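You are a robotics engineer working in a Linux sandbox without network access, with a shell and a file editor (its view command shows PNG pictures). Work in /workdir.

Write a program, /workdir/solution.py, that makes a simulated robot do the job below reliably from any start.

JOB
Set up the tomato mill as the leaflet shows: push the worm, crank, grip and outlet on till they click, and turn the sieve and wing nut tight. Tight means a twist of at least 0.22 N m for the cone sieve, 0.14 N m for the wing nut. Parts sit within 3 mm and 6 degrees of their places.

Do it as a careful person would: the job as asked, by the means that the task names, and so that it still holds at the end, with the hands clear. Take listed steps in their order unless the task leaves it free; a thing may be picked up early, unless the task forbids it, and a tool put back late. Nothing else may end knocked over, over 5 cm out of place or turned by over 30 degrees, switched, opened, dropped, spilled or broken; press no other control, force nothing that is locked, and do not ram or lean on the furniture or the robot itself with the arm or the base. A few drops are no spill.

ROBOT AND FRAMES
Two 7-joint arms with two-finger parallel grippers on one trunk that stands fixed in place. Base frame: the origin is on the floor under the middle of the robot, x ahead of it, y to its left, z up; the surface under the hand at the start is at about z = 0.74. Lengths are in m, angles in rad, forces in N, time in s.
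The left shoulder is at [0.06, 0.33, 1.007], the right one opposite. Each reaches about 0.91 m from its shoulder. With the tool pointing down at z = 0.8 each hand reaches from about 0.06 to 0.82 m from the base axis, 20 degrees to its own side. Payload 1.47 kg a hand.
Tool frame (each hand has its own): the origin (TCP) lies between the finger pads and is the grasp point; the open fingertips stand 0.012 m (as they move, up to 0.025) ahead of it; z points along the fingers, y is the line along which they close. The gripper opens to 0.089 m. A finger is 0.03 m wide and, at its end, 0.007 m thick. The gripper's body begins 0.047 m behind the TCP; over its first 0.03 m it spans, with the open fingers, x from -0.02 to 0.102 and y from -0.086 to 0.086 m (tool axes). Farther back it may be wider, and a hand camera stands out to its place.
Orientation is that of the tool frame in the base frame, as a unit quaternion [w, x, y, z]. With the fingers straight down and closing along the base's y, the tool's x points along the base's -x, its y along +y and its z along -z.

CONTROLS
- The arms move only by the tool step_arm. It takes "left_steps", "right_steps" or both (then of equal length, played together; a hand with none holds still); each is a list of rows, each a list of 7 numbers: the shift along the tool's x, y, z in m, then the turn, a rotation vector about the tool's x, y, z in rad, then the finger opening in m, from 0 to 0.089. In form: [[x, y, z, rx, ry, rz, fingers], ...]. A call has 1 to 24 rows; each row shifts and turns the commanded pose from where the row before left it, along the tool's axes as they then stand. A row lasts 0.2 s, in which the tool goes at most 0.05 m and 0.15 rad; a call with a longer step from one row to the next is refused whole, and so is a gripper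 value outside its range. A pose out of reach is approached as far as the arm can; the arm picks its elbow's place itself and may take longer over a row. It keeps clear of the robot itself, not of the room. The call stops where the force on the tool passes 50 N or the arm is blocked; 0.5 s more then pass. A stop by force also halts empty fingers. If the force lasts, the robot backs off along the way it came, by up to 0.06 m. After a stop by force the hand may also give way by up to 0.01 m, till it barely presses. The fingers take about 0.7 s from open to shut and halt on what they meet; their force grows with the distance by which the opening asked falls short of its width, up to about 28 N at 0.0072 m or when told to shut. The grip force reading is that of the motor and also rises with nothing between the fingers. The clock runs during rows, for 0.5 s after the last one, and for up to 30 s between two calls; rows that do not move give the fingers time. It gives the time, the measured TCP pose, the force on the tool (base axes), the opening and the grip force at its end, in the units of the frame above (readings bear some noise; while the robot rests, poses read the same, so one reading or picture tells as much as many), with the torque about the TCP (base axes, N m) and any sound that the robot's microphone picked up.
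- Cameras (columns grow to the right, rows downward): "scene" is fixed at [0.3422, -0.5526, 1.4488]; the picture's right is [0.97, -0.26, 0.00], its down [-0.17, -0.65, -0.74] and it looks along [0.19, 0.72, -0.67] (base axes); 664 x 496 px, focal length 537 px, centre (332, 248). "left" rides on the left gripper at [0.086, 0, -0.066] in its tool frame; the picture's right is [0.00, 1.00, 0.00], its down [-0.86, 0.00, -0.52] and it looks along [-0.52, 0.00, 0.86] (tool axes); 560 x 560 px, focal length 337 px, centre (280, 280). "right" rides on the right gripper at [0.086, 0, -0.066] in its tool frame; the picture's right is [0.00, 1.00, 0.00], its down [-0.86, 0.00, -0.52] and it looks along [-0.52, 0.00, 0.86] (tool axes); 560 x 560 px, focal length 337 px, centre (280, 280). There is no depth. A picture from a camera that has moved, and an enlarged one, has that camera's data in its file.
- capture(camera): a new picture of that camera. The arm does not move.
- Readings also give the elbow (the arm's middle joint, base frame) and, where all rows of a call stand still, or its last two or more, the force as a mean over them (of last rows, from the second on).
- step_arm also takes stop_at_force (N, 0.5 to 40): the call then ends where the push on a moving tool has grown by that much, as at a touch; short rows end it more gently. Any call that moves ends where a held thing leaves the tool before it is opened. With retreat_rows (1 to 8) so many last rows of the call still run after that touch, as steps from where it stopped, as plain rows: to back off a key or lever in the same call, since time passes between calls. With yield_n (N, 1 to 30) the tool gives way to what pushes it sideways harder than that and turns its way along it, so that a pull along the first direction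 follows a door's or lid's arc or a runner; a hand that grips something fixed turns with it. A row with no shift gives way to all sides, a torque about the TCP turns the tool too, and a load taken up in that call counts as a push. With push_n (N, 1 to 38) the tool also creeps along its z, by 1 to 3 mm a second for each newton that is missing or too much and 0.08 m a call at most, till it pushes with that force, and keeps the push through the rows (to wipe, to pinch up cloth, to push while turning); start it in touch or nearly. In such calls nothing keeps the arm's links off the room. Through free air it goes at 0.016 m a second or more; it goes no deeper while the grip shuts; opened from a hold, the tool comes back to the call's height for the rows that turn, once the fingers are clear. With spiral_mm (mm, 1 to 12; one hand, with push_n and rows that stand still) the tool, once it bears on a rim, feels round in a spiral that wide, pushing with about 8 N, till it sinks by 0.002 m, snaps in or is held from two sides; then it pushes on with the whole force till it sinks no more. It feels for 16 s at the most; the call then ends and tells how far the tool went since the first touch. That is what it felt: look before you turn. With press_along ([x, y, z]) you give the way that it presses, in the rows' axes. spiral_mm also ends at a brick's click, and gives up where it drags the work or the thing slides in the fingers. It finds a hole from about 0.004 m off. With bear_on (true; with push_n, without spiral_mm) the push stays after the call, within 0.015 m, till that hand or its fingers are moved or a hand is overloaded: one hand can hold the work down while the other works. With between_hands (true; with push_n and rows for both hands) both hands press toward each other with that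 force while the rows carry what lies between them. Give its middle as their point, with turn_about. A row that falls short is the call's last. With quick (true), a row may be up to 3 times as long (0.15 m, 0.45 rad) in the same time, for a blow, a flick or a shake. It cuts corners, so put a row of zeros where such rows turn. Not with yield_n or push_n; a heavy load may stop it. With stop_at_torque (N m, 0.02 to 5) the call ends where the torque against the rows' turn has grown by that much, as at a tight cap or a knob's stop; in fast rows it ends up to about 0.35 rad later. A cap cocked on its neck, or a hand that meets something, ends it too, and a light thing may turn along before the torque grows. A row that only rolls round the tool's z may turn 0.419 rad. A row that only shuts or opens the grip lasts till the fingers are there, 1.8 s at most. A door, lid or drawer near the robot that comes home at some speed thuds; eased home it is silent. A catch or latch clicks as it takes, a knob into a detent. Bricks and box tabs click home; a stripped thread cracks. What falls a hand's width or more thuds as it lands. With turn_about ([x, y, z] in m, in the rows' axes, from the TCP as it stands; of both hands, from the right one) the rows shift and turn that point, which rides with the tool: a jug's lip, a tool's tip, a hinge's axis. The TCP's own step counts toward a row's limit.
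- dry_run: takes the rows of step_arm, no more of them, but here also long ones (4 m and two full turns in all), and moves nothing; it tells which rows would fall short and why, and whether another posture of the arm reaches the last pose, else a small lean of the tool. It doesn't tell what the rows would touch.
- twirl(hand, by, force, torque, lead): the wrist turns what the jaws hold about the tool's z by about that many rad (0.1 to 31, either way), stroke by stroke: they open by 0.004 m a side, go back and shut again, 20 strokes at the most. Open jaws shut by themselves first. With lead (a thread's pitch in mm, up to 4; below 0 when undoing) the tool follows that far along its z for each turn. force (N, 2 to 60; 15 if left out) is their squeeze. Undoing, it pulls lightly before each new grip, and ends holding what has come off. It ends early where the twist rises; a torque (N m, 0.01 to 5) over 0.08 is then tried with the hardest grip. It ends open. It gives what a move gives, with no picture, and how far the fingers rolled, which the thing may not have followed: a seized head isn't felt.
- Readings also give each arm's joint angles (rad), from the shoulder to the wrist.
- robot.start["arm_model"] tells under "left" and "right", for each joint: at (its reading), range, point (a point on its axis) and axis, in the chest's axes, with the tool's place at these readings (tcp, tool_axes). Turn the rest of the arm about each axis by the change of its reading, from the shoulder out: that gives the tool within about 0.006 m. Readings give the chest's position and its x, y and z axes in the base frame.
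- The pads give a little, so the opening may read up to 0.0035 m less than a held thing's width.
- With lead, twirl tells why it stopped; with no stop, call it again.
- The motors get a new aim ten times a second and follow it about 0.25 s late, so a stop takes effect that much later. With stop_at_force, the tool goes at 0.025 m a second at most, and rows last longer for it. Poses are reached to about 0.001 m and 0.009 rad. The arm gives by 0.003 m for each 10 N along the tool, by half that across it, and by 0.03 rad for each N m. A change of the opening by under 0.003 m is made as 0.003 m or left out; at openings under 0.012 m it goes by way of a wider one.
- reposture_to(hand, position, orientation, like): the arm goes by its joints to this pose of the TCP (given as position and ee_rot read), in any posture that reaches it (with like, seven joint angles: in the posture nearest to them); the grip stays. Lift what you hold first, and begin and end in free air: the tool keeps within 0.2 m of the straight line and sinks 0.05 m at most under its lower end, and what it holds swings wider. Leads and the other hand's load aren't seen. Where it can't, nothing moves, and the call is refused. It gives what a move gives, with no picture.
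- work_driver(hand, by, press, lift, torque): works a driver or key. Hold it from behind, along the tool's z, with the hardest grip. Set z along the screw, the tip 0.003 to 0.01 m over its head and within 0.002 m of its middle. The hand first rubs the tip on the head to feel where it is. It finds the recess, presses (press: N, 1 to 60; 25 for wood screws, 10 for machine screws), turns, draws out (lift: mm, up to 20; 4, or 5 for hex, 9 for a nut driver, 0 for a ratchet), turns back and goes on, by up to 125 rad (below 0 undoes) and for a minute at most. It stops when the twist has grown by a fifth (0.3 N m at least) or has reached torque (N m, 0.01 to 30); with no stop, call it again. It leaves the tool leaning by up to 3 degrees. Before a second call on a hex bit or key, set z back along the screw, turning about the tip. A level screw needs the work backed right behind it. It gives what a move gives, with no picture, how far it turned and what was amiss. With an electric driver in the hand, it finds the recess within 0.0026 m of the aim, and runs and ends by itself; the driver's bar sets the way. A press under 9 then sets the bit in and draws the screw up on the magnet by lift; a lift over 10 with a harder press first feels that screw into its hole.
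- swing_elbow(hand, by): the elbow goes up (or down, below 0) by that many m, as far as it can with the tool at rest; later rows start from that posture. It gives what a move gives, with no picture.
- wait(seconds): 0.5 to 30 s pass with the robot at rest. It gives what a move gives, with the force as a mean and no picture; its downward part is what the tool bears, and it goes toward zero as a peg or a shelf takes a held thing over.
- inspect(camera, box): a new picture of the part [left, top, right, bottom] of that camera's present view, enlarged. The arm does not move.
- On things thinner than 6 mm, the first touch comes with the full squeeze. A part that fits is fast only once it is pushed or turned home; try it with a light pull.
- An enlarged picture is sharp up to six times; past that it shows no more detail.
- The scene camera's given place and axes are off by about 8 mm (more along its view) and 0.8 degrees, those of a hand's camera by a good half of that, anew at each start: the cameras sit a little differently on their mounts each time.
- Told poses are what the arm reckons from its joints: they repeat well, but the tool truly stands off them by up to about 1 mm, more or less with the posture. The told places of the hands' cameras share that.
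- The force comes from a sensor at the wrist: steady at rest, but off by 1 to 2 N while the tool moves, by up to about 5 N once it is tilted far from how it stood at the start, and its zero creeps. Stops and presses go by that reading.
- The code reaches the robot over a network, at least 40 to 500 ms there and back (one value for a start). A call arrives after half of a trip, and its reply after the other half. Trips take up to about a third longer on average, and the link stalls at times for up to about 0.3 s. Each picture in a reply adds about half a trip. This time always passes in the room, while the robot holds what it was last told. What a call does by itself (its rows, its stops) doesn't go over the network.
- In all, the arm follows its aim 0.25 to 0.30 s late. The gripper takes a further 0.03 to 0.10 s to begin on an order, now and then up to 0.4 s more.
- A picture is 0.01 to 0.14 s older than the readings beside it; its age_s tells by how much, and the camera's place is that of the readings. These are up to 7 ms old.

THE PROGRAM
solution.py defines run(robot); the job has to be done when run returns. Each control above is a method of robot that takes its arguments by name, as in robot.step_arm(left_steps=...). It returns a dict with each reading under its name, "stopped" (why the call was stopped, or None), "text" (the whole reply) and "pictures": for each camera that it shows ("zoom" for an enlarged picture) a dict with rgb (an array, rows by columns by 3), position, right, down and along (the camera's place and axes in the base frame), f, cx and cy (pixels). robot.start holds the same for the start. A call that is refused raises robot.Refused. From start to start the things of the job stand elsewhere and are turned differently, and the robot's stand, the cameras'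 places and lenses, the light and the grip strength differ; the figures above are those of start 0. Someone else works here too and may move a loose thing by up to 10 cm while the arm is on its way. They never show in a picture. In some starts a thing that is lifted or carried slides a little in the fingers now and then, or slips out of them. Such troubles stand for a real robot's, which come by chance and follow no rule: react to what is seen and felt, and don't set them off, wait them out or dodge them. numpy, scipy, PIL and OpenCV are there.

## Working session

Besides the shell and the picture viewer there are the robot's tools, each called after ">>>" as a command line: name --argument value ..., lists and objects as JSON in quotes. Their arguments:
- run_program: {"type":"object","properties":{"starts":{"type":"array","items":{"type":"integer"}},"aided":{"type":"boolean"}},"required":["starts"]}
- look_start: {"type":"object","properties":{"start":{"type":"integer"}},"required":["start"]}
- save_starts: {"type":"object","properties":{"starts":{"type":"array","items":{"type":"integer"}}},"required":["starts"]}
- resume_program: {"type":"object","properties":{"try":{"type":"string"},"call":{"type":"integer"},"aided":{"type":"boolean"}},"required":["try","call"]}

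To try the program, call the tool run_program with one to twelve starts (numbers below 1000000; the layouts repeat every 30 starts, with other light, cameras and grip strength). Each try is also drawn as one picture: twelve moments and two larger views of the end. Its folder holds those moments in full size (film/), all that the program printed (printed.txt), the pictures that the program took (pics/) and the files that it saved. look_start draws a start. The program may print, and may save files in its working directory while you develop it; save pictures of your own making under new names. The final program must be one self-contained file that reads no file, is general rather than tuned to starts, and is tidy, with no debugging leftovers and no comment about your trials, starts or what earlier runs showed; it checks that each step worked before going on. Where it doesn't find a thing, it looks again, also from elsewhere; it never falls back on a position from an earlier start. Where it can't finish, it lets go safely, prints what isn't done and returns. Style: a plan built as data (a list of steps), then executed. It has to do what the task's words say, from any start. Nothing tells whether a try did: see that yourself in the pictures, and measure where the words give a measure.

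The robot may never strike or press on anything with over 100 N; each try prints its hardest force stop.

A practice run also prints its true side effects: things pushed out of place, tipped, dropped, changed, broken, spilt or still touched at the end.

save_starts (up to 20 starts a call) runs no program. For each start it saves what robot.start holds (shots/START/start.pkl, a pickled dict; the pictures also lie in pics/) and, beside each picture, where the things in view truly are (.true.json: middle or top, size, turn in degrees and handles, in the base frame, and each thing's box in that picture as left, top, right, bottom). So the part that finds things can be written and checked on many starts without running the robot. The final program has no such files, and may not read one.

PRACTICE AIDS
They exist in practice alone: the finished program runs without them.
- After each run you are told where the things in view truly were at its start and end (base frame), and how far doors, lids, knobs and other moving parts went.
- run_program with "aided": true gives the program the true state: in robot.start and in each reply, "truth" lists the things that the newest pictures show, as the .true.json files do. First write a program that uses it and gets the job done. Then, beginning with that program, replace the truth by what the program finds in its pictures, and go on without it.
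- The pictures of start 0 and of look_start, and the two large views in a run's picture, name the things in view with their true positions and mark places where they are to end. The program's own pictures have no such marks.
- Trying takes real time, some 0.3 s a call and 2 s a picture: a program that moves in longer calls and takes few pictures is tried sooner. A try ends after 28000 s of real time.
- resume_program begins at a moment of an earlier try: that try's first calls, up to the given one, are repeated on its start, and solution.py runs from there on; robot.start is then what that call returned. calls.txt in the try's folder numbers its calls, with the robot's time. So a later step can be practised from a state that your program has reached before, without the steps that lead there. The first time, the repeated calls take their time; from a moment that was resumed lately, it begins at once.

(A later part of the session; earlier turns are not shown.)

```bash
cd /workdir && wc -l src/*.py && cat src/80_fit.py src/85_plan.py src/90_run.py
```

```text
    15 src/00_head.py
    69 src/10_frames.py
   121 src/20_shapes.py
   126 src/25_parts.py
    32 src/27_hand.py
   146 src/30_fit.py
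   169 src/32_find.py
    55 src/40_chain.py
   110 src/42_body.py
   147 src/44_room.py
    84 src/46_grasps.py
   152 src/50_rig.py
   112 src/55_bench.py
   133 src/60_look.py
   377 src/70_carry.py
   266 src/80_fit.py
    47 src/85_plan.py
     6 src/90_run.py
  2167 total
# ---------------------------------------------------------------- fitting parts

STROKE = np.radians(60)     # how far the hand turns a threaded part at a time
PLAIN = 0.52                # the score from which one picture of a mounted part is enough
HARDEST_PUSH = 32
TIGHT_ENOUGH = 1.4          # times the twist that is asked


def roll_of(T):
    return np.arctan2(T[1, 0], T[0, 0])


class Fitter(Carrier):
    """Puts parts on the mill, makes them fast and checks them."""

    def seat_of(self, part):
        if part is GRIP:
            return self.poses[CRANK] @ inverse(CRANK.seat) @ GRIP.seat
        return self.mill @ part.seat

    def berths(self, part):
        """Where the grasp that carries the part may leave it."""
        seat, short = self.seat_of(part), 0.056 if part is WORM else part.proud
        turns, costs = spins(part), 0.0
        if part in (CRANK, NUT):
            angles = np.radians(degrees(-90, 90) if part is CRANK else np.r_[degrees(45, 70, 5), degrees(225, 250, 5)])
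            turns, costs = np.array([turn(Z * angle) for angle in angles]), 0.2 * np.abs(angles) * (part is CRANK)
        return Berths(seat @ shift(z=short) @ turns, costs, seat[:3, 2] * (part.travel + AHEAD - short))

    def put_on(self, part):
        """Fetches the part and leads it on to the mill, or to its place on the counter."""
        if part in self.mounted:
            return
        rig, berths = self.rig, self.berths(part)
        hand = self.holder(part) or self.fetch(part, berths)
        for _ in range(2):
            place = self.line_up(hand, berths)
            if place is None:
                break
            outside, outward, rig.clicked = rig.tool(hand), place[:3, 2], False
            if self.slide(hand, place, -outward, 0.002 if part.travel else SAG, part.travel > 0, part is not WORM):
                self.mounted.append(part)
                return
            depth = (outside - rig.tool(hand))[:3, 3] @ outward
            rig.glide(hand, pose(outward * (depth + AHEAD)) @ rig.tool(hand), pace=0.004, yield_n=3)
        self.put_down(hand, self.free_spots(part, part.ups[0]))
        raise Setback(f"the {part.name} would not go on as it sat in the fingers")

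    def release(self, part):
        """Lets go of a part that is on the mill, and sees where it has come to rest."""
        hand = self.holder(part)
        if hand:
            self.let_go(hand)
            if part is CRANK:
                self.rig.call("wait", seconds=5)
        self.see_on_mill(part)

    def match(self, view, part, guess):
        """How well a picture shows a mounted part near a guess, or farther off its seat, and its pose."""
        spread = np.r_[np.full(3, 0.0015), 0.02 + 0.15 * np.abs(guess[:3, 2]) * (part.sides > 0 or part is WORM)]
        rolls = {NUT: np.arange(12) * np.pi / 12, CRANK: (0, -0.06, 0.06), WORM: np.arange(8) * np.pi / 4}.get(part, [0])
        best = 0.0, guess
        for out in np.arange(0, part.travel * (part is not WORM) + MM, 0.005):
            if out > 0.008 and best[0] > PLAIN:
                break
            for roll in rolls:
                T, support = settle([view], part.shape, guess @ shift(z=out) @ turn(Z * roll),
                                    spread if part.travel else freedom(part, guess), (3, 2, 1, 0.6),
                                    self.things(part), 900 if part is WORM else 300)
                score = support + 0.1 * (part is WORM) - min(15 * apart(T, guess)[0], 0.06)
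                best = max(best, (score, T), key=lambda entry: entry[0])
        return best

    def see_on_mill(self, part):
        """Measures a part that should be on the mill, from other places too if need be."""
        rig, seat = self.rig, self.seat_of(part)
        last = inverse(seat) @ self.poses[part]
        height, roll = max(last[2, 3], 0) * (part.travel > 0), 0 if part is CRANK else roll_of(last)
        guess = seat @ shift(z=height) @ turn(Z * roll)
        middle, best = apply(guess, part.shape.middle), (0.0, guess)
        hand = min(HANDS, key=lambda hand: np.linalg.norm(rig.tool(hand)[:3, 3] - middle))
        for azimuths in ((), (150, 180, 210), (120, 240)):
            if azimuths:
                self.look_from(hand, viewpoints(middle, 0.22, azimuths, (30, 45) if part.travel else (45, 55)))
            elif not part.travel and (rig.tool(hand) @ CAMERA)[2, 3] < TABLE + 0.14:
                continue
            if self.in_sight(hand, part, guess) > 0.2:
                view = rig.picture(hand, middle, part.shape.radius + 0.015) or rig.picture(hand)
                best = max(best, self.match(view, part, guess), key=lambda entry: entry[0])
            if best[0] > PLAIN:
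                break
        self.poses[part] = best[1]
        if best[0] < PLAIN - 0.13:
            self.mounted.remove(part)
            del self.poses[part]
            raise Setback(f"the {part.name} is not where it was put")

    def misturn(self, part):
        """How far a part is turned about its axis from how it should be, where that matters."""
        roll = roll_of(inverse(self.seat_of(part)) @ self.poses[part])
        return np.angle(np.exp(1j * roll * part.sides)) / part.sides if part in (CRANK, DISH) else 0.0

    def misfit(self, part):
        """How far a part is from its seat: sideways, along its axis, and by what angle."""
        off = inverse(self.seat_of(part)) @ self.poses[part]
        x, y, z = apply(off, Z * part.shape.middle) - Z * part.shape.middle
        return np.hypot(x, y), z, max(abs(self.misturn(part)), angle_of(off[:3, 2], Z))

    def lead_on(self, part):
        """Takes a new hold of a part that is on the mill, and leads it to its seat."""
        self.release(part)
        rig, T, seat = self.rig, self.poses[part], self.seat_of(part) @ shift(z=part.proud)
        off = inverse(seat) @ T
        place = seat @ turn(Z * (roll_of(off) - self.misturn(part)))
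        moves = backed(HOVER, 0) + drawn(-seat[:3, 2], off[2, 3])
        way, = self.make_room(part, lambda without: [self.best_way(LEADING[part], self.lying(part), moves, (part, *without))])
        if not np.isfinite(way.cost):
            raise Setback(f"no hand can get at the {part.name}")
        self.begin(way)
        self.seize(part, way, T)
        for _ in range(3):
            self.look_at_load(way.hand)
            goal = place @ shift(z=off[2, 3]) @ inverse(self.held[way.hand][1])
            turned = apart(rig.tool(way.hand), goal)[1]
            rig.glide(way.hand, goal, pace=0.002, spin=0.02, stop_at_force=12)
            if turned < 0.04:
                break
        if part.travel and not self.slide(way.hand, place, -seat[:3, 2], 0.005 if part is WORM else 0.002):
            raise Setback(f"the {part.name} would not go on")

    def true_up(self, part):
        """Lets go of the part, and sets it right till it is turned as it should be and stands where it should."""
        self.release(part)
        for _ in range(3):
            if abs(self.misturn(part)) < np.radians(1.5) and (part.travel or self.misfit(part)[0] < 1.3 * MM):
                break
            self.lead_on(part)
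            self.release(part)

    def push_till_click(self, hand, direction):
        """Pushes harder by degrees till a click is heard or the hand slides on, then eases off."""
        rig, start = self.rig, self.rig.tool(hand)[:3, 3]
        for force in range(8, HARDEST_PUSH + 1, 4):
            if rig.clicked or (rig.tool(hand)[:3, 3] - start) @ direction > 0.009:
                break
            rig.push(hand, direction, force, 7, yield_n=2)
        rig.push(hand, direction, 1, 10, yield_n=2)

    def click(self, part):
        """Pushes the part home with the hand that holds it, or else with the fingertips on its end."""
        rig, hand, outward = self.rig, self.holder(part), self.seat_of(part)[:3, 2]
        if hand:
            self.push_till_click(hand, -outward)
            self.let_go(hand)
        if not rig.clicked:
            self.see_on_mill(part)
            around = Berths(self.poses[part] @ spins(BUSH))
            way, = self.make_room(part, lambda without: [
                self.best_way(PRESSING[part], around, drawn(outward, 0.025, 0), (part, WORM, *without))])
            if not np.isfinite(way.cost):
                raise Setback(f"no hand can press on the {part.name}")
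            self.begin(way)
            rig.arrive(way.hand, pose(outward * 0.018) @ way.tools[1])
            rig.glide(way.hand, pose(-outward * (self.misfit(part)[1] + 0.005)) @ way.tools[1], pace=0.002, stop_at_force=5)
            self.push_till_click(way.hand, -outward)
            rig.glide(way.hand, pose(outward * 0.028) @ rig.tool(way.hand), pace=0.007)
        if not rig.clicked:
            raise Setback(f"the {part.name} did not click")
        self.poses[part] = self.poses[part] @ shift(z=-self.misfit(part)[1])

    def turning_way(self, part, T, without):
        """The handiest way for a stroke on a threaded part at T.

        The fingers can't grip across the nut's wings, so after a stroke one of them flicks the near wing on.
        """
        rolls = np.radians(degrees(0, 355, 5))
        starts = Berths(np.array([T @ turn(Z * roll) for roll in rolls]), 2 * np.sin(rolls) ** 2 * (part is NUT))
        ways = []
        for grasp in TURNING[part]:
            moves = backed(HOVER) + screwed(T, *np.linspace(0, STROKE, 5))
            if part is NUT:
                moves += [(moves[-1][0], shift(0, -aside * grasp.tool[1, 1], -0.0185)) for aside in (0, 0.045, 0)]
            ways.append(self.best_way([grasp], starts, moves, (part, WORM, *without)))
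        return min(ways, key=lambda way: way.cost)

    def tighten(self, part):
        """Turns the part down its thread, stroke by stroke, till it bears well over the twist that is asked."""
        self.release(part)
        if self.misfit(part)[1] > part.proud + 0.003:
            self.lead_on(part)
            self.release(part)
        rig, seat, flick = self.rig, self.seat_of(part), part is NUT
        T = seat @ shift(z=part.proud / 2) @ turn(Z * roll_of(inverse(seat) @ self.poses[part]))
        forth = screwed(T, *np.linspace(0, STROKE, 5))
        way, = self.make_room(part, lambda without: [self.turning_way(part, T, without)])
        if not np.isfinite(way.cost):
            raise Setback(f"no hand can turn the {part.name}")
        hand, arc = way.hand, way.tools[1:6]
        self.begin(way)
        self.reach_in(hand, arc[0])
        due = int(part.turns * 2 * np.pi / (np.pi if flick else STROKE))
        held_fast = 0
        for stroke in range(2 * due + 6):
            rig.grip(hand, 0)
            ahead = staged(rig.tool(hand), forth[1:])
            stopped = rig.glide(hand, *ahead, spin=0.09 if stroke < due - 1 else 0.022,
                                stop_at_torque=2 * part.twist + 0.08, **rig.bearing(hand, -T[:3, 2], 3))["stopped"]
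            borne, turned = rig.twisting(hand, T), apart(rig.tool(hand), arc[0])[1]
            across_wings = rig.gap(hand) > way.grasp.width + 0.012
            rig.grip(hand, way.grasp.opening)
            tight = borne - rig.twisting(hand, T) > TIGHT_ENOUGH * part.twist or "torque" in str(stopped)
            if flick and not tight and not across_wings and turned > 0.9 * STROKE:
                rig.glide(hand, way.tools[6])
                rig.glide(hand, way.tools[7], pace=0.005, stop_at_force=12)
                rig.glide(hand, way.tools[8], arc[-1])
            rig.glide(hand, *arc[int(min(turned / STROKE, 0.99) * 4)::-1], spin=0.14)
            held_fast = held_fast + 1 if tight else 0
            if held_fast == 2:
                break
        rig.glide(hand, way.tools[0])
        self.poses[part] = seat
        if held_fast < 2:
            raise Setback(f"the {part.name} did not come tight")

    def check(self, part):
        """Lets go of the part and makes sure that it sits in its place."""
        self.release(part)
        sideways, along, angle = self.misfit(part)
        if np.hypot(sideways, along) > (2.5 if part.travel else 2) * MM or angle > np.radians(4):
            if not part.travel:
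                self.mounted.remove(part)
            raise Setback(f"the {part.name} is {np.hypot(sideways, along) / MM:.1f} mm and "
                          f"{np.degrees(angle):.0f} degrees off its place")
        seat = self.seat_of(part)
        self.poses[part] = seat @ turn(Z * roll_of(inverse(seat) @ self.poses[part]))

    def take_stock(self, part):
        """After a setback: makes sure where everything is, and that no hand holds another part than this one."""
        for hand, (load, _) in list(self.held.items()):
            if self.rig.gap(hand) < 1.2 * MM or self.look_at_load(hand) < 0.25:
                self.let_go(hand)
                self.find_again(load)
            elif load is not part:
                self.put_down(hand, self.free_spots(load, load.ups[0]))
        for each in PARTS:
            if each not in self.poses and not self.holder(each):
                self.search(each)

    def withdraw(self):
        """Lets go of everything, on the mill or on the counter, and takes both hands clear."""
        for hand in sorted(HANDS, key=lambda hand: self.rig.tool(hand)[2, 3]):
            if hand in self.held:
                part = self.held[hand][0]
                if part in self.mounted or self.rig.gap(hand) < 1.2 * MM:
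                    self.let_go(hand)
                else:
                    self.put_down(hand, self.free_spots(part, part.ups[0]))
            self.park(hand)

    def find_again(self, part):
        if part in self.mounted:
            self.see_on_mill(part)
        else:
            self.search(part, self.poses[part][:3, 3])


# ---------------------------------------------------------------- the plan

TRIES = 7


@dataclass
class Step:
    words: str
    actions: tuple      # methods of the Fitter; each raises a Setback if it did not work
    part: Part = None


PLAN = [
    Step("find the mill and its parts", ("find_mill", "survey")),
    Step("push the worm in till it clicks", ("put_on", "lead_on", "click", "check"), WORM),
    Step("slide the bush on the shaft", ("put_on", "check"), BUSH),
    Step("push the crank on till it clicks", ("put_on", "lead_on", "click", "check"), CRANK),
    Step("turn the wing nut tight", ("put_on", "tighten", "check"), NUT),
    Step("push the grip on till it clicks", ("put_on", "click", "check"), GRIP),
    Step("turn the sieve tight", ("put_on", "tighten", "check"), SIEVE),
    Step("push the outlet on till it clicks", ("put_on", "click", "check"), OUTLET),
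    Step("set the hopper in the throat", ("put_on", "check"), HOPPER),
    Step("stand the pusher in the hopper", ("put_on", "check"), PUSHER),
    Step("set the cup under the outlet", ("put_on", "true_up", "check"), CUP),
    Step("set the dish under the sieve", ("put_on", "true_up", "check"), DISH),
    Step("see that the cup is still in its place", ("put_on", "check"), CUP),
]
LAST = Step("take the hands clear", ("withdraw",))


def carry_out(fitter, step):
    """Goes through a step's actions, and takes them up again after a setback; tells whether it is done."""
    done, arguments = 0, [step.part] if step.part else []
    for attempt in range(TRIES):
        try:
            if attempt and step.part:
                fitter.take_stock(step.part)
                done *= step.part in fitter.mounted
            for action in step.actions[done:]:
                getattr(fitter, action)(*arguments)
                done += 1
            return True
        except Setback as setback:
            print(f"{step.words}: {setback}")
    return False


def run(robot):
    fitter = Fitter(Rig(robot))
    undone = list(itertools.dropwhile(lambda step: carry_out(fitter, step), PLAN))
    if fitter.mill is not None and not carry_out(fitter, LAST):
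        undone.append(LAST)
    print("Not done: " + "; ".join(step.words for step in undone) if undone else "The tomato mill is set up.")
```

```bash
cd /workdir && cat src/70_carry.py
```

```text
# ---------------------------------------------------------------- laying out ways

HOVER = 0.06    # the hand comes to a part, and leaves it, straight over this distance
LIFT = 0.04
AHEAD = 0.012   # a part is lined up this far before it meets its place
SAG = 0.007     # a part that sags in the fingers may touch the counter this much too soon


def backed(*distances):
    """Moves of the tool against its z. A move is a pair: one in the room, then one in the tool's frame."""
    return [(np.eye(4), shift(z=-distance)) for distance in distances]


def drawn(direction, *distances):
    return [(pose(direction * distance), np.eye(4)) for distance in distances]


def screwed(T, *angles):
    """Moves round the z axis of a pose, the way that tightens a thread."""
    return [(T @ turn(-Z * angle) @ inverse(T), np.eye(4)) for angle in angles]


TAKING = backed(HOVER, HOVER / 2, 0) + drawn(Z, LIFT / 2, LIFT)


def staged(tools, moves):
    return np.stack([outer @ tools @ inner for outer, inner in moves], -3)


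@dataclass
class Berths:
    """Poses any one of which will do for a part, what each costs, and how far the part is led to it."""
    poses: np.ndarray
    costs: np.ndarray = 0.0
    run_up: np.ndarray = None


@dataclass
class Way:
    """Tool poses for one hand to go through, for a part at place, with the posture in which to begin."""
    cost: float = np.inf
    hand: str = None
    grasp: Grasp = None
    place: np.ndarray = None
    tools: np.ndarray = None
    posture: np.ndarray = None
    each: np.ndarray = np.inf   # what the way would cost with each of the berths that were on offer


def total(ways):
    return sum(way.cost for way in ways)


def wake(part, place, run_up):
    """The balls through which a part passes on its way to a place; the crank swings when it is let go."""
    poses = [pose(run_up * share) @ place for share in (0, 0.5, 1)]
    if part is CRANK and abs(run_up[2]) < MM:
        poses += [aimed(place[:3, 3] - 0.005 * Y, place[:3, 2], (np.sin(angle), 0, -np.cos(angle)))
                  for angle in np.radians(degrees(-80, 80, 10))]
    return swept(np.array(poses), load_balls(part))


class Planner(Lookout):
    """Lays out ways for the hands, without moving them."""

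    def rooms(self, hand, without):
        """The rooms that count for a way: firm things, things that could be pushed, and all of them."""
        firm = [(shape, T) for shape, T in self.things(*without, *self.loose()) if shape is not LEAFLET]
        light = [(shape, T) for shape, T in self.things(*without, *self.mounted) if shape not in (MILL, WORM_REST)]
        return self.room(firm), self.room(light), self.room(firm + light, other(hand), self.home(other(hand)))

    def lying(self, part):
        """The berths that stand for the part as it lies now."""
        return Berths(self.poses[part] @ spins(part))

    def way(self, hand, rooms, grasp, berths, moves):
        """The handiest way to lead a grasp through the moves, with its part in one of the berths."""
        (firm, light, whole), balls = rooms, hand_balls(grasp.opening)
        tools = staged(berths.poses @ grasp.tool, moves)
        costs = np.where(tools[:, :, 2, 2].max(1) < 0.25, berths.costs + grasp.cost / 2, np.inf)
        free = np.isfinite(costs)
        costs[free] += 0.5 * crowding(firm.around(tools[free], balls).min(1) - 0.0005, 0.012)
        free = np.isfinite(costs)
        costs[free] += 2 * crowding(light.around(tools[free], balls, counter=False).min(1) - 0.003, 0.02)
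        free = np.flatnonzero(np.isfinite(costs))
        reach, q = follow(self.rig.arms[hand], whole, tools[free], self.rig.joints(hand))
        if not np.isfinite(reach).any():
            return Way()
        costs[free] += reach
        best = np.argmin(costs)
        return Way(costs[best], hand, grasp, berths.poses[best], tools[best], q[np.argmin(costs[free])], costs)

    def best_way(self, grasps, berths, moves, without):
        rooms = {hand: self.rooms(hand, without) for hand in HANDS}
        return min((self.way(hand, rooms[hand], grasp, berths, moves) for hand in HANDS for grasp in grasps),
                   key=lambda way: way.cost)

    def unblocked(self, part, berths, without):
        """The berths, with a cost added where loose parts stand in the part's own path."""
        room = self.room([(each.shape, self.poses[each]) for each in self.loose(*without)])
        paths = np.array([wake(part, place, berths.run_up) for place in berths.poses])
        clearance = room.clearance(paths[..., :3], paths[0, :, 3], counter=False)
        return Berths(berths.poses, berths.costs + 2 * crowding(clearance - 0.003, 0.015), berths.run_up)

    def placing(self, hand, rooms, grasp, berths):
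        moves = drawn(berths.run_up, 1, 0.5) + backed(0, HOVER / 2, HOVER)
        return self.way(hand, rooms, grasp, berths, moves)

    def handling(self, part, sources, berths, without=()):
        """The two handiest ways by which to take the part from one of the sources and put it in a berth."""
        best, each, without = (Way(), Way()), np.inf, (part, *without)
        berths = self.unblocked(part, berths, without)
        for hand in sorted(HANDS, reverse=bool(sources.poses[0, 1, 3] + berths.poses[0, 1, 3] < 0.1)):
            rooms = self.rooms(hand, without)
            for grasp in GRASPS[part]:
                put = self.placing(hand, rooms, grasp, berths)
                if put.cost < total(best):
                    take = self.way(hand, rooms, grasp, sources, TAKING)
                    best, each = min(best, (take, put), key=total), np.minimum(each, take.each + put.cost)
        best[0].each = each
        return best

    def boxed_in(self, part):
        """The loose parts that would be hard to take up once this part is on the mill."""
        def effort(each):
            return self.best_way(GRASPS[each], self.lying(each), TAKING, self.loose()).cost

        mounted = part.shape, self.mill @ part.seat
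        now = {each: effort(each) for each in self.loose(part)
               if self.room([mounted]).apart_from_things(load_balls(each, self.poses[each])) < 0.11}
        self.fixtures.append(mounted)
        harder = [each for each in now if effort(each) > max(0.9, now[each] + 0.4)]
        self.fixtures.pop()
        return sorted(harder, key=lambda each: self.poses[each][0, 3])

    def bulk_of(self, ways):
        """The balls through which hand and arm pass on the ways."""
        return np.concatenate([balls for way in ways for arm in [self.rig.arms[way.hand]] for balls in
                               (swept(way.tools, hand_balls(way.grasp.opening)), np.c_[arm.bulk(way.posture)[0], arm.radii])])

    def free_spots(self, part, up, keep_clear=np.zeros((0, 4))):
        """Berths on the counter with room round them, away from the mill and from the given balls."""
        rest = resting(part, up)
        body = apply(rest, part.shape.corners)
        offsets = np.array(list(itertools.product(np.arange(-0.25, 0.11, 0.02), np.arange(-0.18, 0.41, 0.02))))
        spots = offsets + self.mill[:2, 3]
        taken = np.concatenate([apply(T, shape.skin[::len(shape.skin) // 400 + 1]) for shape, T in self.things(part)])
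        radius = np.linalg.norm(body[:, :2], axis=1).max()
        space = cKDTree(taken[:, :2]).query(spots)[0] - radius
        inside = np.minimum(offsets - WORKTOP[0], WORKTOP[1] - offsets).min(1) - radius
        low = keep_clear[keep_clear[:, 2] - keep_clear[:, 3] < body[:, 2].max() + 0.03]
        spared = (cdist(spots, low[:, :2]) - low[:, 3]).min(1, initial=1.0) - radius
        from_work = np.hypot(offsets[:, 0], offsets[:, 1] - np.clip(offsets[:, 1], -0.2, 0.22))
        costs = (2 * crowding(space - 0.012, 0.09) + crowding(inside - 0.015, 0.07) + 2 * crowding(spared - 0.01, 0.04)
                 + 4 * np.maximum(0.2 - from_work, 0) + 0.5 * np.linalg.norm(spots - (0.45, 0.1), axis=1))
        chosen = []
        for number in np.argsort(costs):
            if len(chosen) < 6 and all(np.linalg.norm(spots[number] - spots[k]) > 0.07 for k in chosen):
                chosen.append(number)
        poses = [shift(*spots[k]) @ turn(Z * yaw) @ rest for k in chosen for yaw in np.radians(degrees(0, 330, 30))]
        return Berths(np.array(poses), np.repeat(costs[chosen], 12), 2 * AHEAD * Z)


# ---------------------------------------------------------------- picking and carrying

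class Carrier(Planner):
    """Picks parts up, carries them and leads them to their places."""

    def holder(self, part):
        return next((hand for hand, (load, _) in self.held.items() if load is part), None)

    def make_room(self, part, lay_out, also=lambda ways: np.zeros((0, 4))):
        """The ways that lay_out gives, after loose parts that cramp them have been set aside."""
        ways = lay_out(())
        for _ in range(4):
            if total(ways) < 1.3 * len(ways):
                break
            ideal = lay_out(self.loose(part))
            if not total(ideal) + 1.5 < total(ways):
                break
            balls = np.concatenate([self.bulk_of(ideal), also(ideal)])
            near = {each: self.room([(each.shape, self.poses[each])]).apart_from_things(balls) for each in self.loose(part)}
            if not any(self.set_aside(each, [self.free_spots(each, each.ups[0], balls)])
                       for each in sorted(near, key=near.get) if near[each] < 0.025):
                break
            ways = lay_out(())
        return ways

    def set_aside(self, part, choices, worth=np.inf):
        """Moves a loose part to the handiest of several sets of spots, if that is worth it; tells whether it was."""
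        options = [(self.handling(part, self.lying(part), spots), spots) for spots in list(choices)]
        (take, put), spots = min(options, key=lambda option: total(option[0]))
        if not total((take, put)) < worth:
            return False
        self.pick(part, take)
        self.put_down(take.hand, spots)
        return True

    def stopovers(self, part, berths):
        """For each way that the part can rest: free spots, at the cost of going on from there to the berths."""
        for up in part.ups:
            spots = self.free_spots(part, up)
            take, _ = self.make_room(part, lambda without: self.handling(part, spots, berths, without))
            looks = spots.poses[:, :3, 0 if part.sides else 2:].reshape(len(spots.poses), -1)
            yield Berths(spots.poses, np.where(cdist(looks, looks) < 1e-4, take.each, np.inf).min(1), spots.run_up)

    def fetch(self, part, berths):
        """Takes the part up so that it can go to one of the berths, by way of a free spot if need be."""
        for each in self.boxed_in(part) if part.travel else ():
            self.set_aside(each, [self.free_spots(each, each.ups[0], wake(part, berths.poses[0], berths.run_up))])
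        for _ in range(3):
            take, put = self.make_room(part, lambda without: self.handling(part, self.lying(part), berths, without),
                                       lambda ways: wake(part, ways[1].place, berths.run_up))
            if total((take, put)) > 4 and self.set_aside(part, self.stopovers(part, berths), total((take, put))):
                continue
            if np.isfinite(total((take, put))):
                self.pick(part, take)
                return take.hand
            break
        raise Setback(f"no hand can bring the {part.name} to its place")

    def begin(self, way):
        """Takes a hand to the first pose of a way, with the other one out of it."""
        self.park(other(way.hand))
        if way.hand not in self.held and self.rig.gap(way.hand) > way.grasp.opening + 0.003:
            self.rig.grip(way.hand, way.grasp.opening)
        self.travel(way.hand, way.posture, make_way=False)
        if way.hand not in self.held and self.rig.gap(way.hand) < way.grasp.opening - 0.002:
            self.rig.grip(way.hand, way.grasp.opening)

    def reach_in(self, hand, tool):
        """Leads the open fingers straight to a pose; if they don't get there, they come back."""
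        rig, outside = self.rig, tool @ shift(z=-HOVER)
        rig.glide(hand, tool @ shift(z=-0.8 * HOVER))
        if not rig.glide(hand, tool, stop_at_force=5)["stopped"]:
            rig.arrive(hand, tool, stop_at_force=4)
        if apart(rig.tool(hand), tool)[0] > 0.003:
            rig.glide(hand, outside)
            raise Setback(f"the {hand} fingers did not get where they should close")

    def seize(self, part, way, T):
        """Closes a hand on the part, which has been seen at T."""
        rig, hand = self.rig, way.hand
        hold = inverse(self.poses[part]) @ way.place @ way.grasp.tool
        self.poses[part] = T
        self.reach_in(hand, T @ hold)
        rig.grip(hand, 0)
        if not 0.3 * way.grasp.width < rig.gap(hand) or abs(rig.gap(hand) - way.grasp.width) > 0.006:
            rig.grip(hand, way.grasp.opening)
            rig.glide(hand, T @ hold @ shift(z=-HOVER))
            raise Setback(f"the fingers did not close on the {part.name}")
        del self.poses[part]
        self.held[hand] = part, inverse(hold)

    def pick(self, part, way):
        rig, hand, was = self.rig, way.hand, self.poses[part]
        self.begin(way)
        score, T = self.close_look(hand, part, was)
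        if score < SURE - 0.1:
            self.search(part, was[:3, 3])
        if score < SURE - 0.1 or self.glance(hand) or self.glance(other(hand)):
            raise Setback("a part has been moved")
        self.seize(part, way, T)
        self.taken_from[part] = self.load(hand)
        if rig.glide(hand, shift(z=LIFT) @ rig.tool(hand), pace=0.005, stop_at_force=8)["stopped"]:
            rig.give_way(hand)
        self.look_at_load(hand)

    def still_held(self, hand):
        """Makes sure that the load has not left the fingers."""
        if self.rig.gap(hand) < 1.2 * MM:
            raise Setback(f"the {self.held[hand][0].name} left the fingers")

    def look_at_load(self, hand):
        """Measures how the part sits in the fingers; gives the share of its edges that bear that out."""
        rig, (part, T) = self.rig, self.held[hand]
        view = rig.picture(hand, apply(rig.tool(hand) @ T, part.shape.middle), part.shape.radius + 0.008)
        view = view or rig.picture(hand)
        self.still_held(hand)
        to_camera, pads = inverse(view.eye.mount), shift(z=fingertip(view.gap) - 0.012)

        def slipped(x):
            return pads @ twist(x[:6]) @ inverse(pads) @ T @ turn(Z * x[6])

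        sight = Sight(view, part.shape, lambda x: to_camera @ slipped(x), view.cover(self.things()))
        down = unit(-rig.tool(hand)[2, :3] * (1, 0, 1))
        rolls = (0, -0.05, 0.05, -0.1, 0.1, -0.16, 0.16) if part is CRANK and view.gap > 0.02 else (0,)
        unturned, _ = fit([sight], (0.002, 0.0005, 0.002, 0.002, 0.002, 0.002, 0.002), (2, 1.2))
        # Each guess: where to begin, how far the part may slide and swivel, the reaches, and a handicap.
        guesses = [(unturned, 0.002, 0.05, (0.8, 0.6, 0.6), 0.0)]
        guesses += [((0, 0, 0, 0, 0, 0, roll), 0.001, 0.05, (2, 1.2, 0.8, 0.6), 0.01) for roll in rolls]
        guesses += [((*down * slip, 0, 0, 0, 0), 0.006, 0.04, (3, 2, 1, 0.6), 0.06) for slip in (0.004, 0.008)]
        guesses += [((x, 0, z, 0, angle, 0, 0), 0.006, 0.2, (5, 3, 2, 1, 0.6), 0.06)
                    for x, z, angle in itertools.product((0, -0.005, 0.005), (0, 0.005), (0, -0.2, 0.2))]
        best = -1.0, 0.0, unturned
        for start, slide, swivel, reaches, handicap in guesses:
            if swivel > 0.1 and best[0] > 0.58:
                break
            x, support = fit([sight], (slide, 0.0005, slide, 0.02, swivel, 0.02, max(rolls) + 1e-4), reaches, start)
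            best = max(best, (support - handicap - 0.3 * abs(x[4]), support, x), key=lambda entry: entry[0])
        self.held[hand] = part, slipped(best[2])
        return best[1]

    def load(self, hand):
        """The pose of the part that a hand holds."""
        return self.rig.tool(hand) @ self.held[hand][1]

    def line_up(self, hand, berths):
        """Carries the load to the run-up to one of the berths; gives that berth, or None if none can be reached."""
        rig = self.rig
        for allowed in (0.006, 0.006, 0.009, 0.012):
            part, T = self.held[hand]
            grasp = Grasp(inverse(T), rig.gap(hand), min(rig.gap(hand) + 0.012, OPEN))
            way = self.placing(hand, self.rooms(hand, ()), grasp, self.unblocked(part, berths, ()))
            if not np.isfinite(way.cost):
                break
            self.begin(way)
            self.look_at_load(hand)
            distance, angle = apart(inverse(T), inverse(self.held[hand][1]))
            if distance + 0.1 * angle < allowed:
                rig.arrive(hand, pose(berths.run_up - unit(berths.run_up) * AHEAD / 2) @ way.place
                           @ inverse(self.held[hand][1]))
                return way.place
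        return None

    def slide(self, hand, place, direction, slack, feel=True, bear=True):
        """Leads the load along a direction till it bears at most slack short of a place; tells if it got there."""
        rig = self.rig

        def left():
            return (place[:3, 3] - self.load(hand)[:3, 3]) @ direction

        def astray():
            return np.linalg.norm(np.cross(place[:3, 3] - self.load(hand)[:3, 3], direction)) > 0.0042

        for _ in range(5):
            rig.glide(hand, pose(direction * (left() + 0.001)) @ rig.tool(hand), pace=0.002, stop_at_force=4)
            self.still_held(hand)
            stuck_at = left()
            if bear or left() > slack:
                rig.push(hand, direction, *((5, 8) if feel else (2.5, 5)), yield_n=2 if feel else 6)
            if feel and left() > max(slack, stuck_at - 0.003):
                rig.push(hand, direction, 6, 2, spiral_mm=3)
            self.still_held(hand)
            if left() <= slack or astray():
                break
        return -0.006 < left() <= slack and not astray()

    def let_go(self, hand, spare=0.012):
        """Opens the fingers and draws the hand straight back."""
        rig, part = self.rig, self.held[hand][0]
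        self.poses[part] = self.load(hand)
        del self.held[hand]
        rig.grip(hand, rig.gap(hand) + spare)
        rig.glide(hand, rig.tool(hand) @ shift(z=-HOVER), pace=0.012)

    def put_down(self, hand, spots):
        """Sets the load down in one of the spots, or else where it was taken from."""
        part, T = self.held[hand]
        square = 0 if part.sides else np.arctan2(T[1, 0], T[1, 1])
        rolls = np.array([turn(Z * (square + half)) for half in ([0] if part.sides == 1 else (0, np.pi))])
        place = self.line_up(hand, Berths(np.concatenate(spots.poses[:, None] @ rolls),
                                          np.repeat(spots.costs, len(rolls)), spots.run_up))
        if place is None:
            place = self.line_up(hand, Berths(self.taken_from[part][None], 0.0, LIFT * Z))
        if place is None:
            raise Setback(f"there is no spot on which to set the {part.name}")
        if not self.slide(hand, place, -Z, SAG, feel=False):
            self.rig.glide(hand, shift(z=LIFT) @ self.rig.tool(hand))
            raise Setback(f"the {part.name} did not come down on the counter")
        self.let_go(hand)
        score, T = self.close_look(hand, part, place)
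        self.poses[part] = T
        if score < SURE - 0.1:
            self.search(part, place[:3, 3])
```

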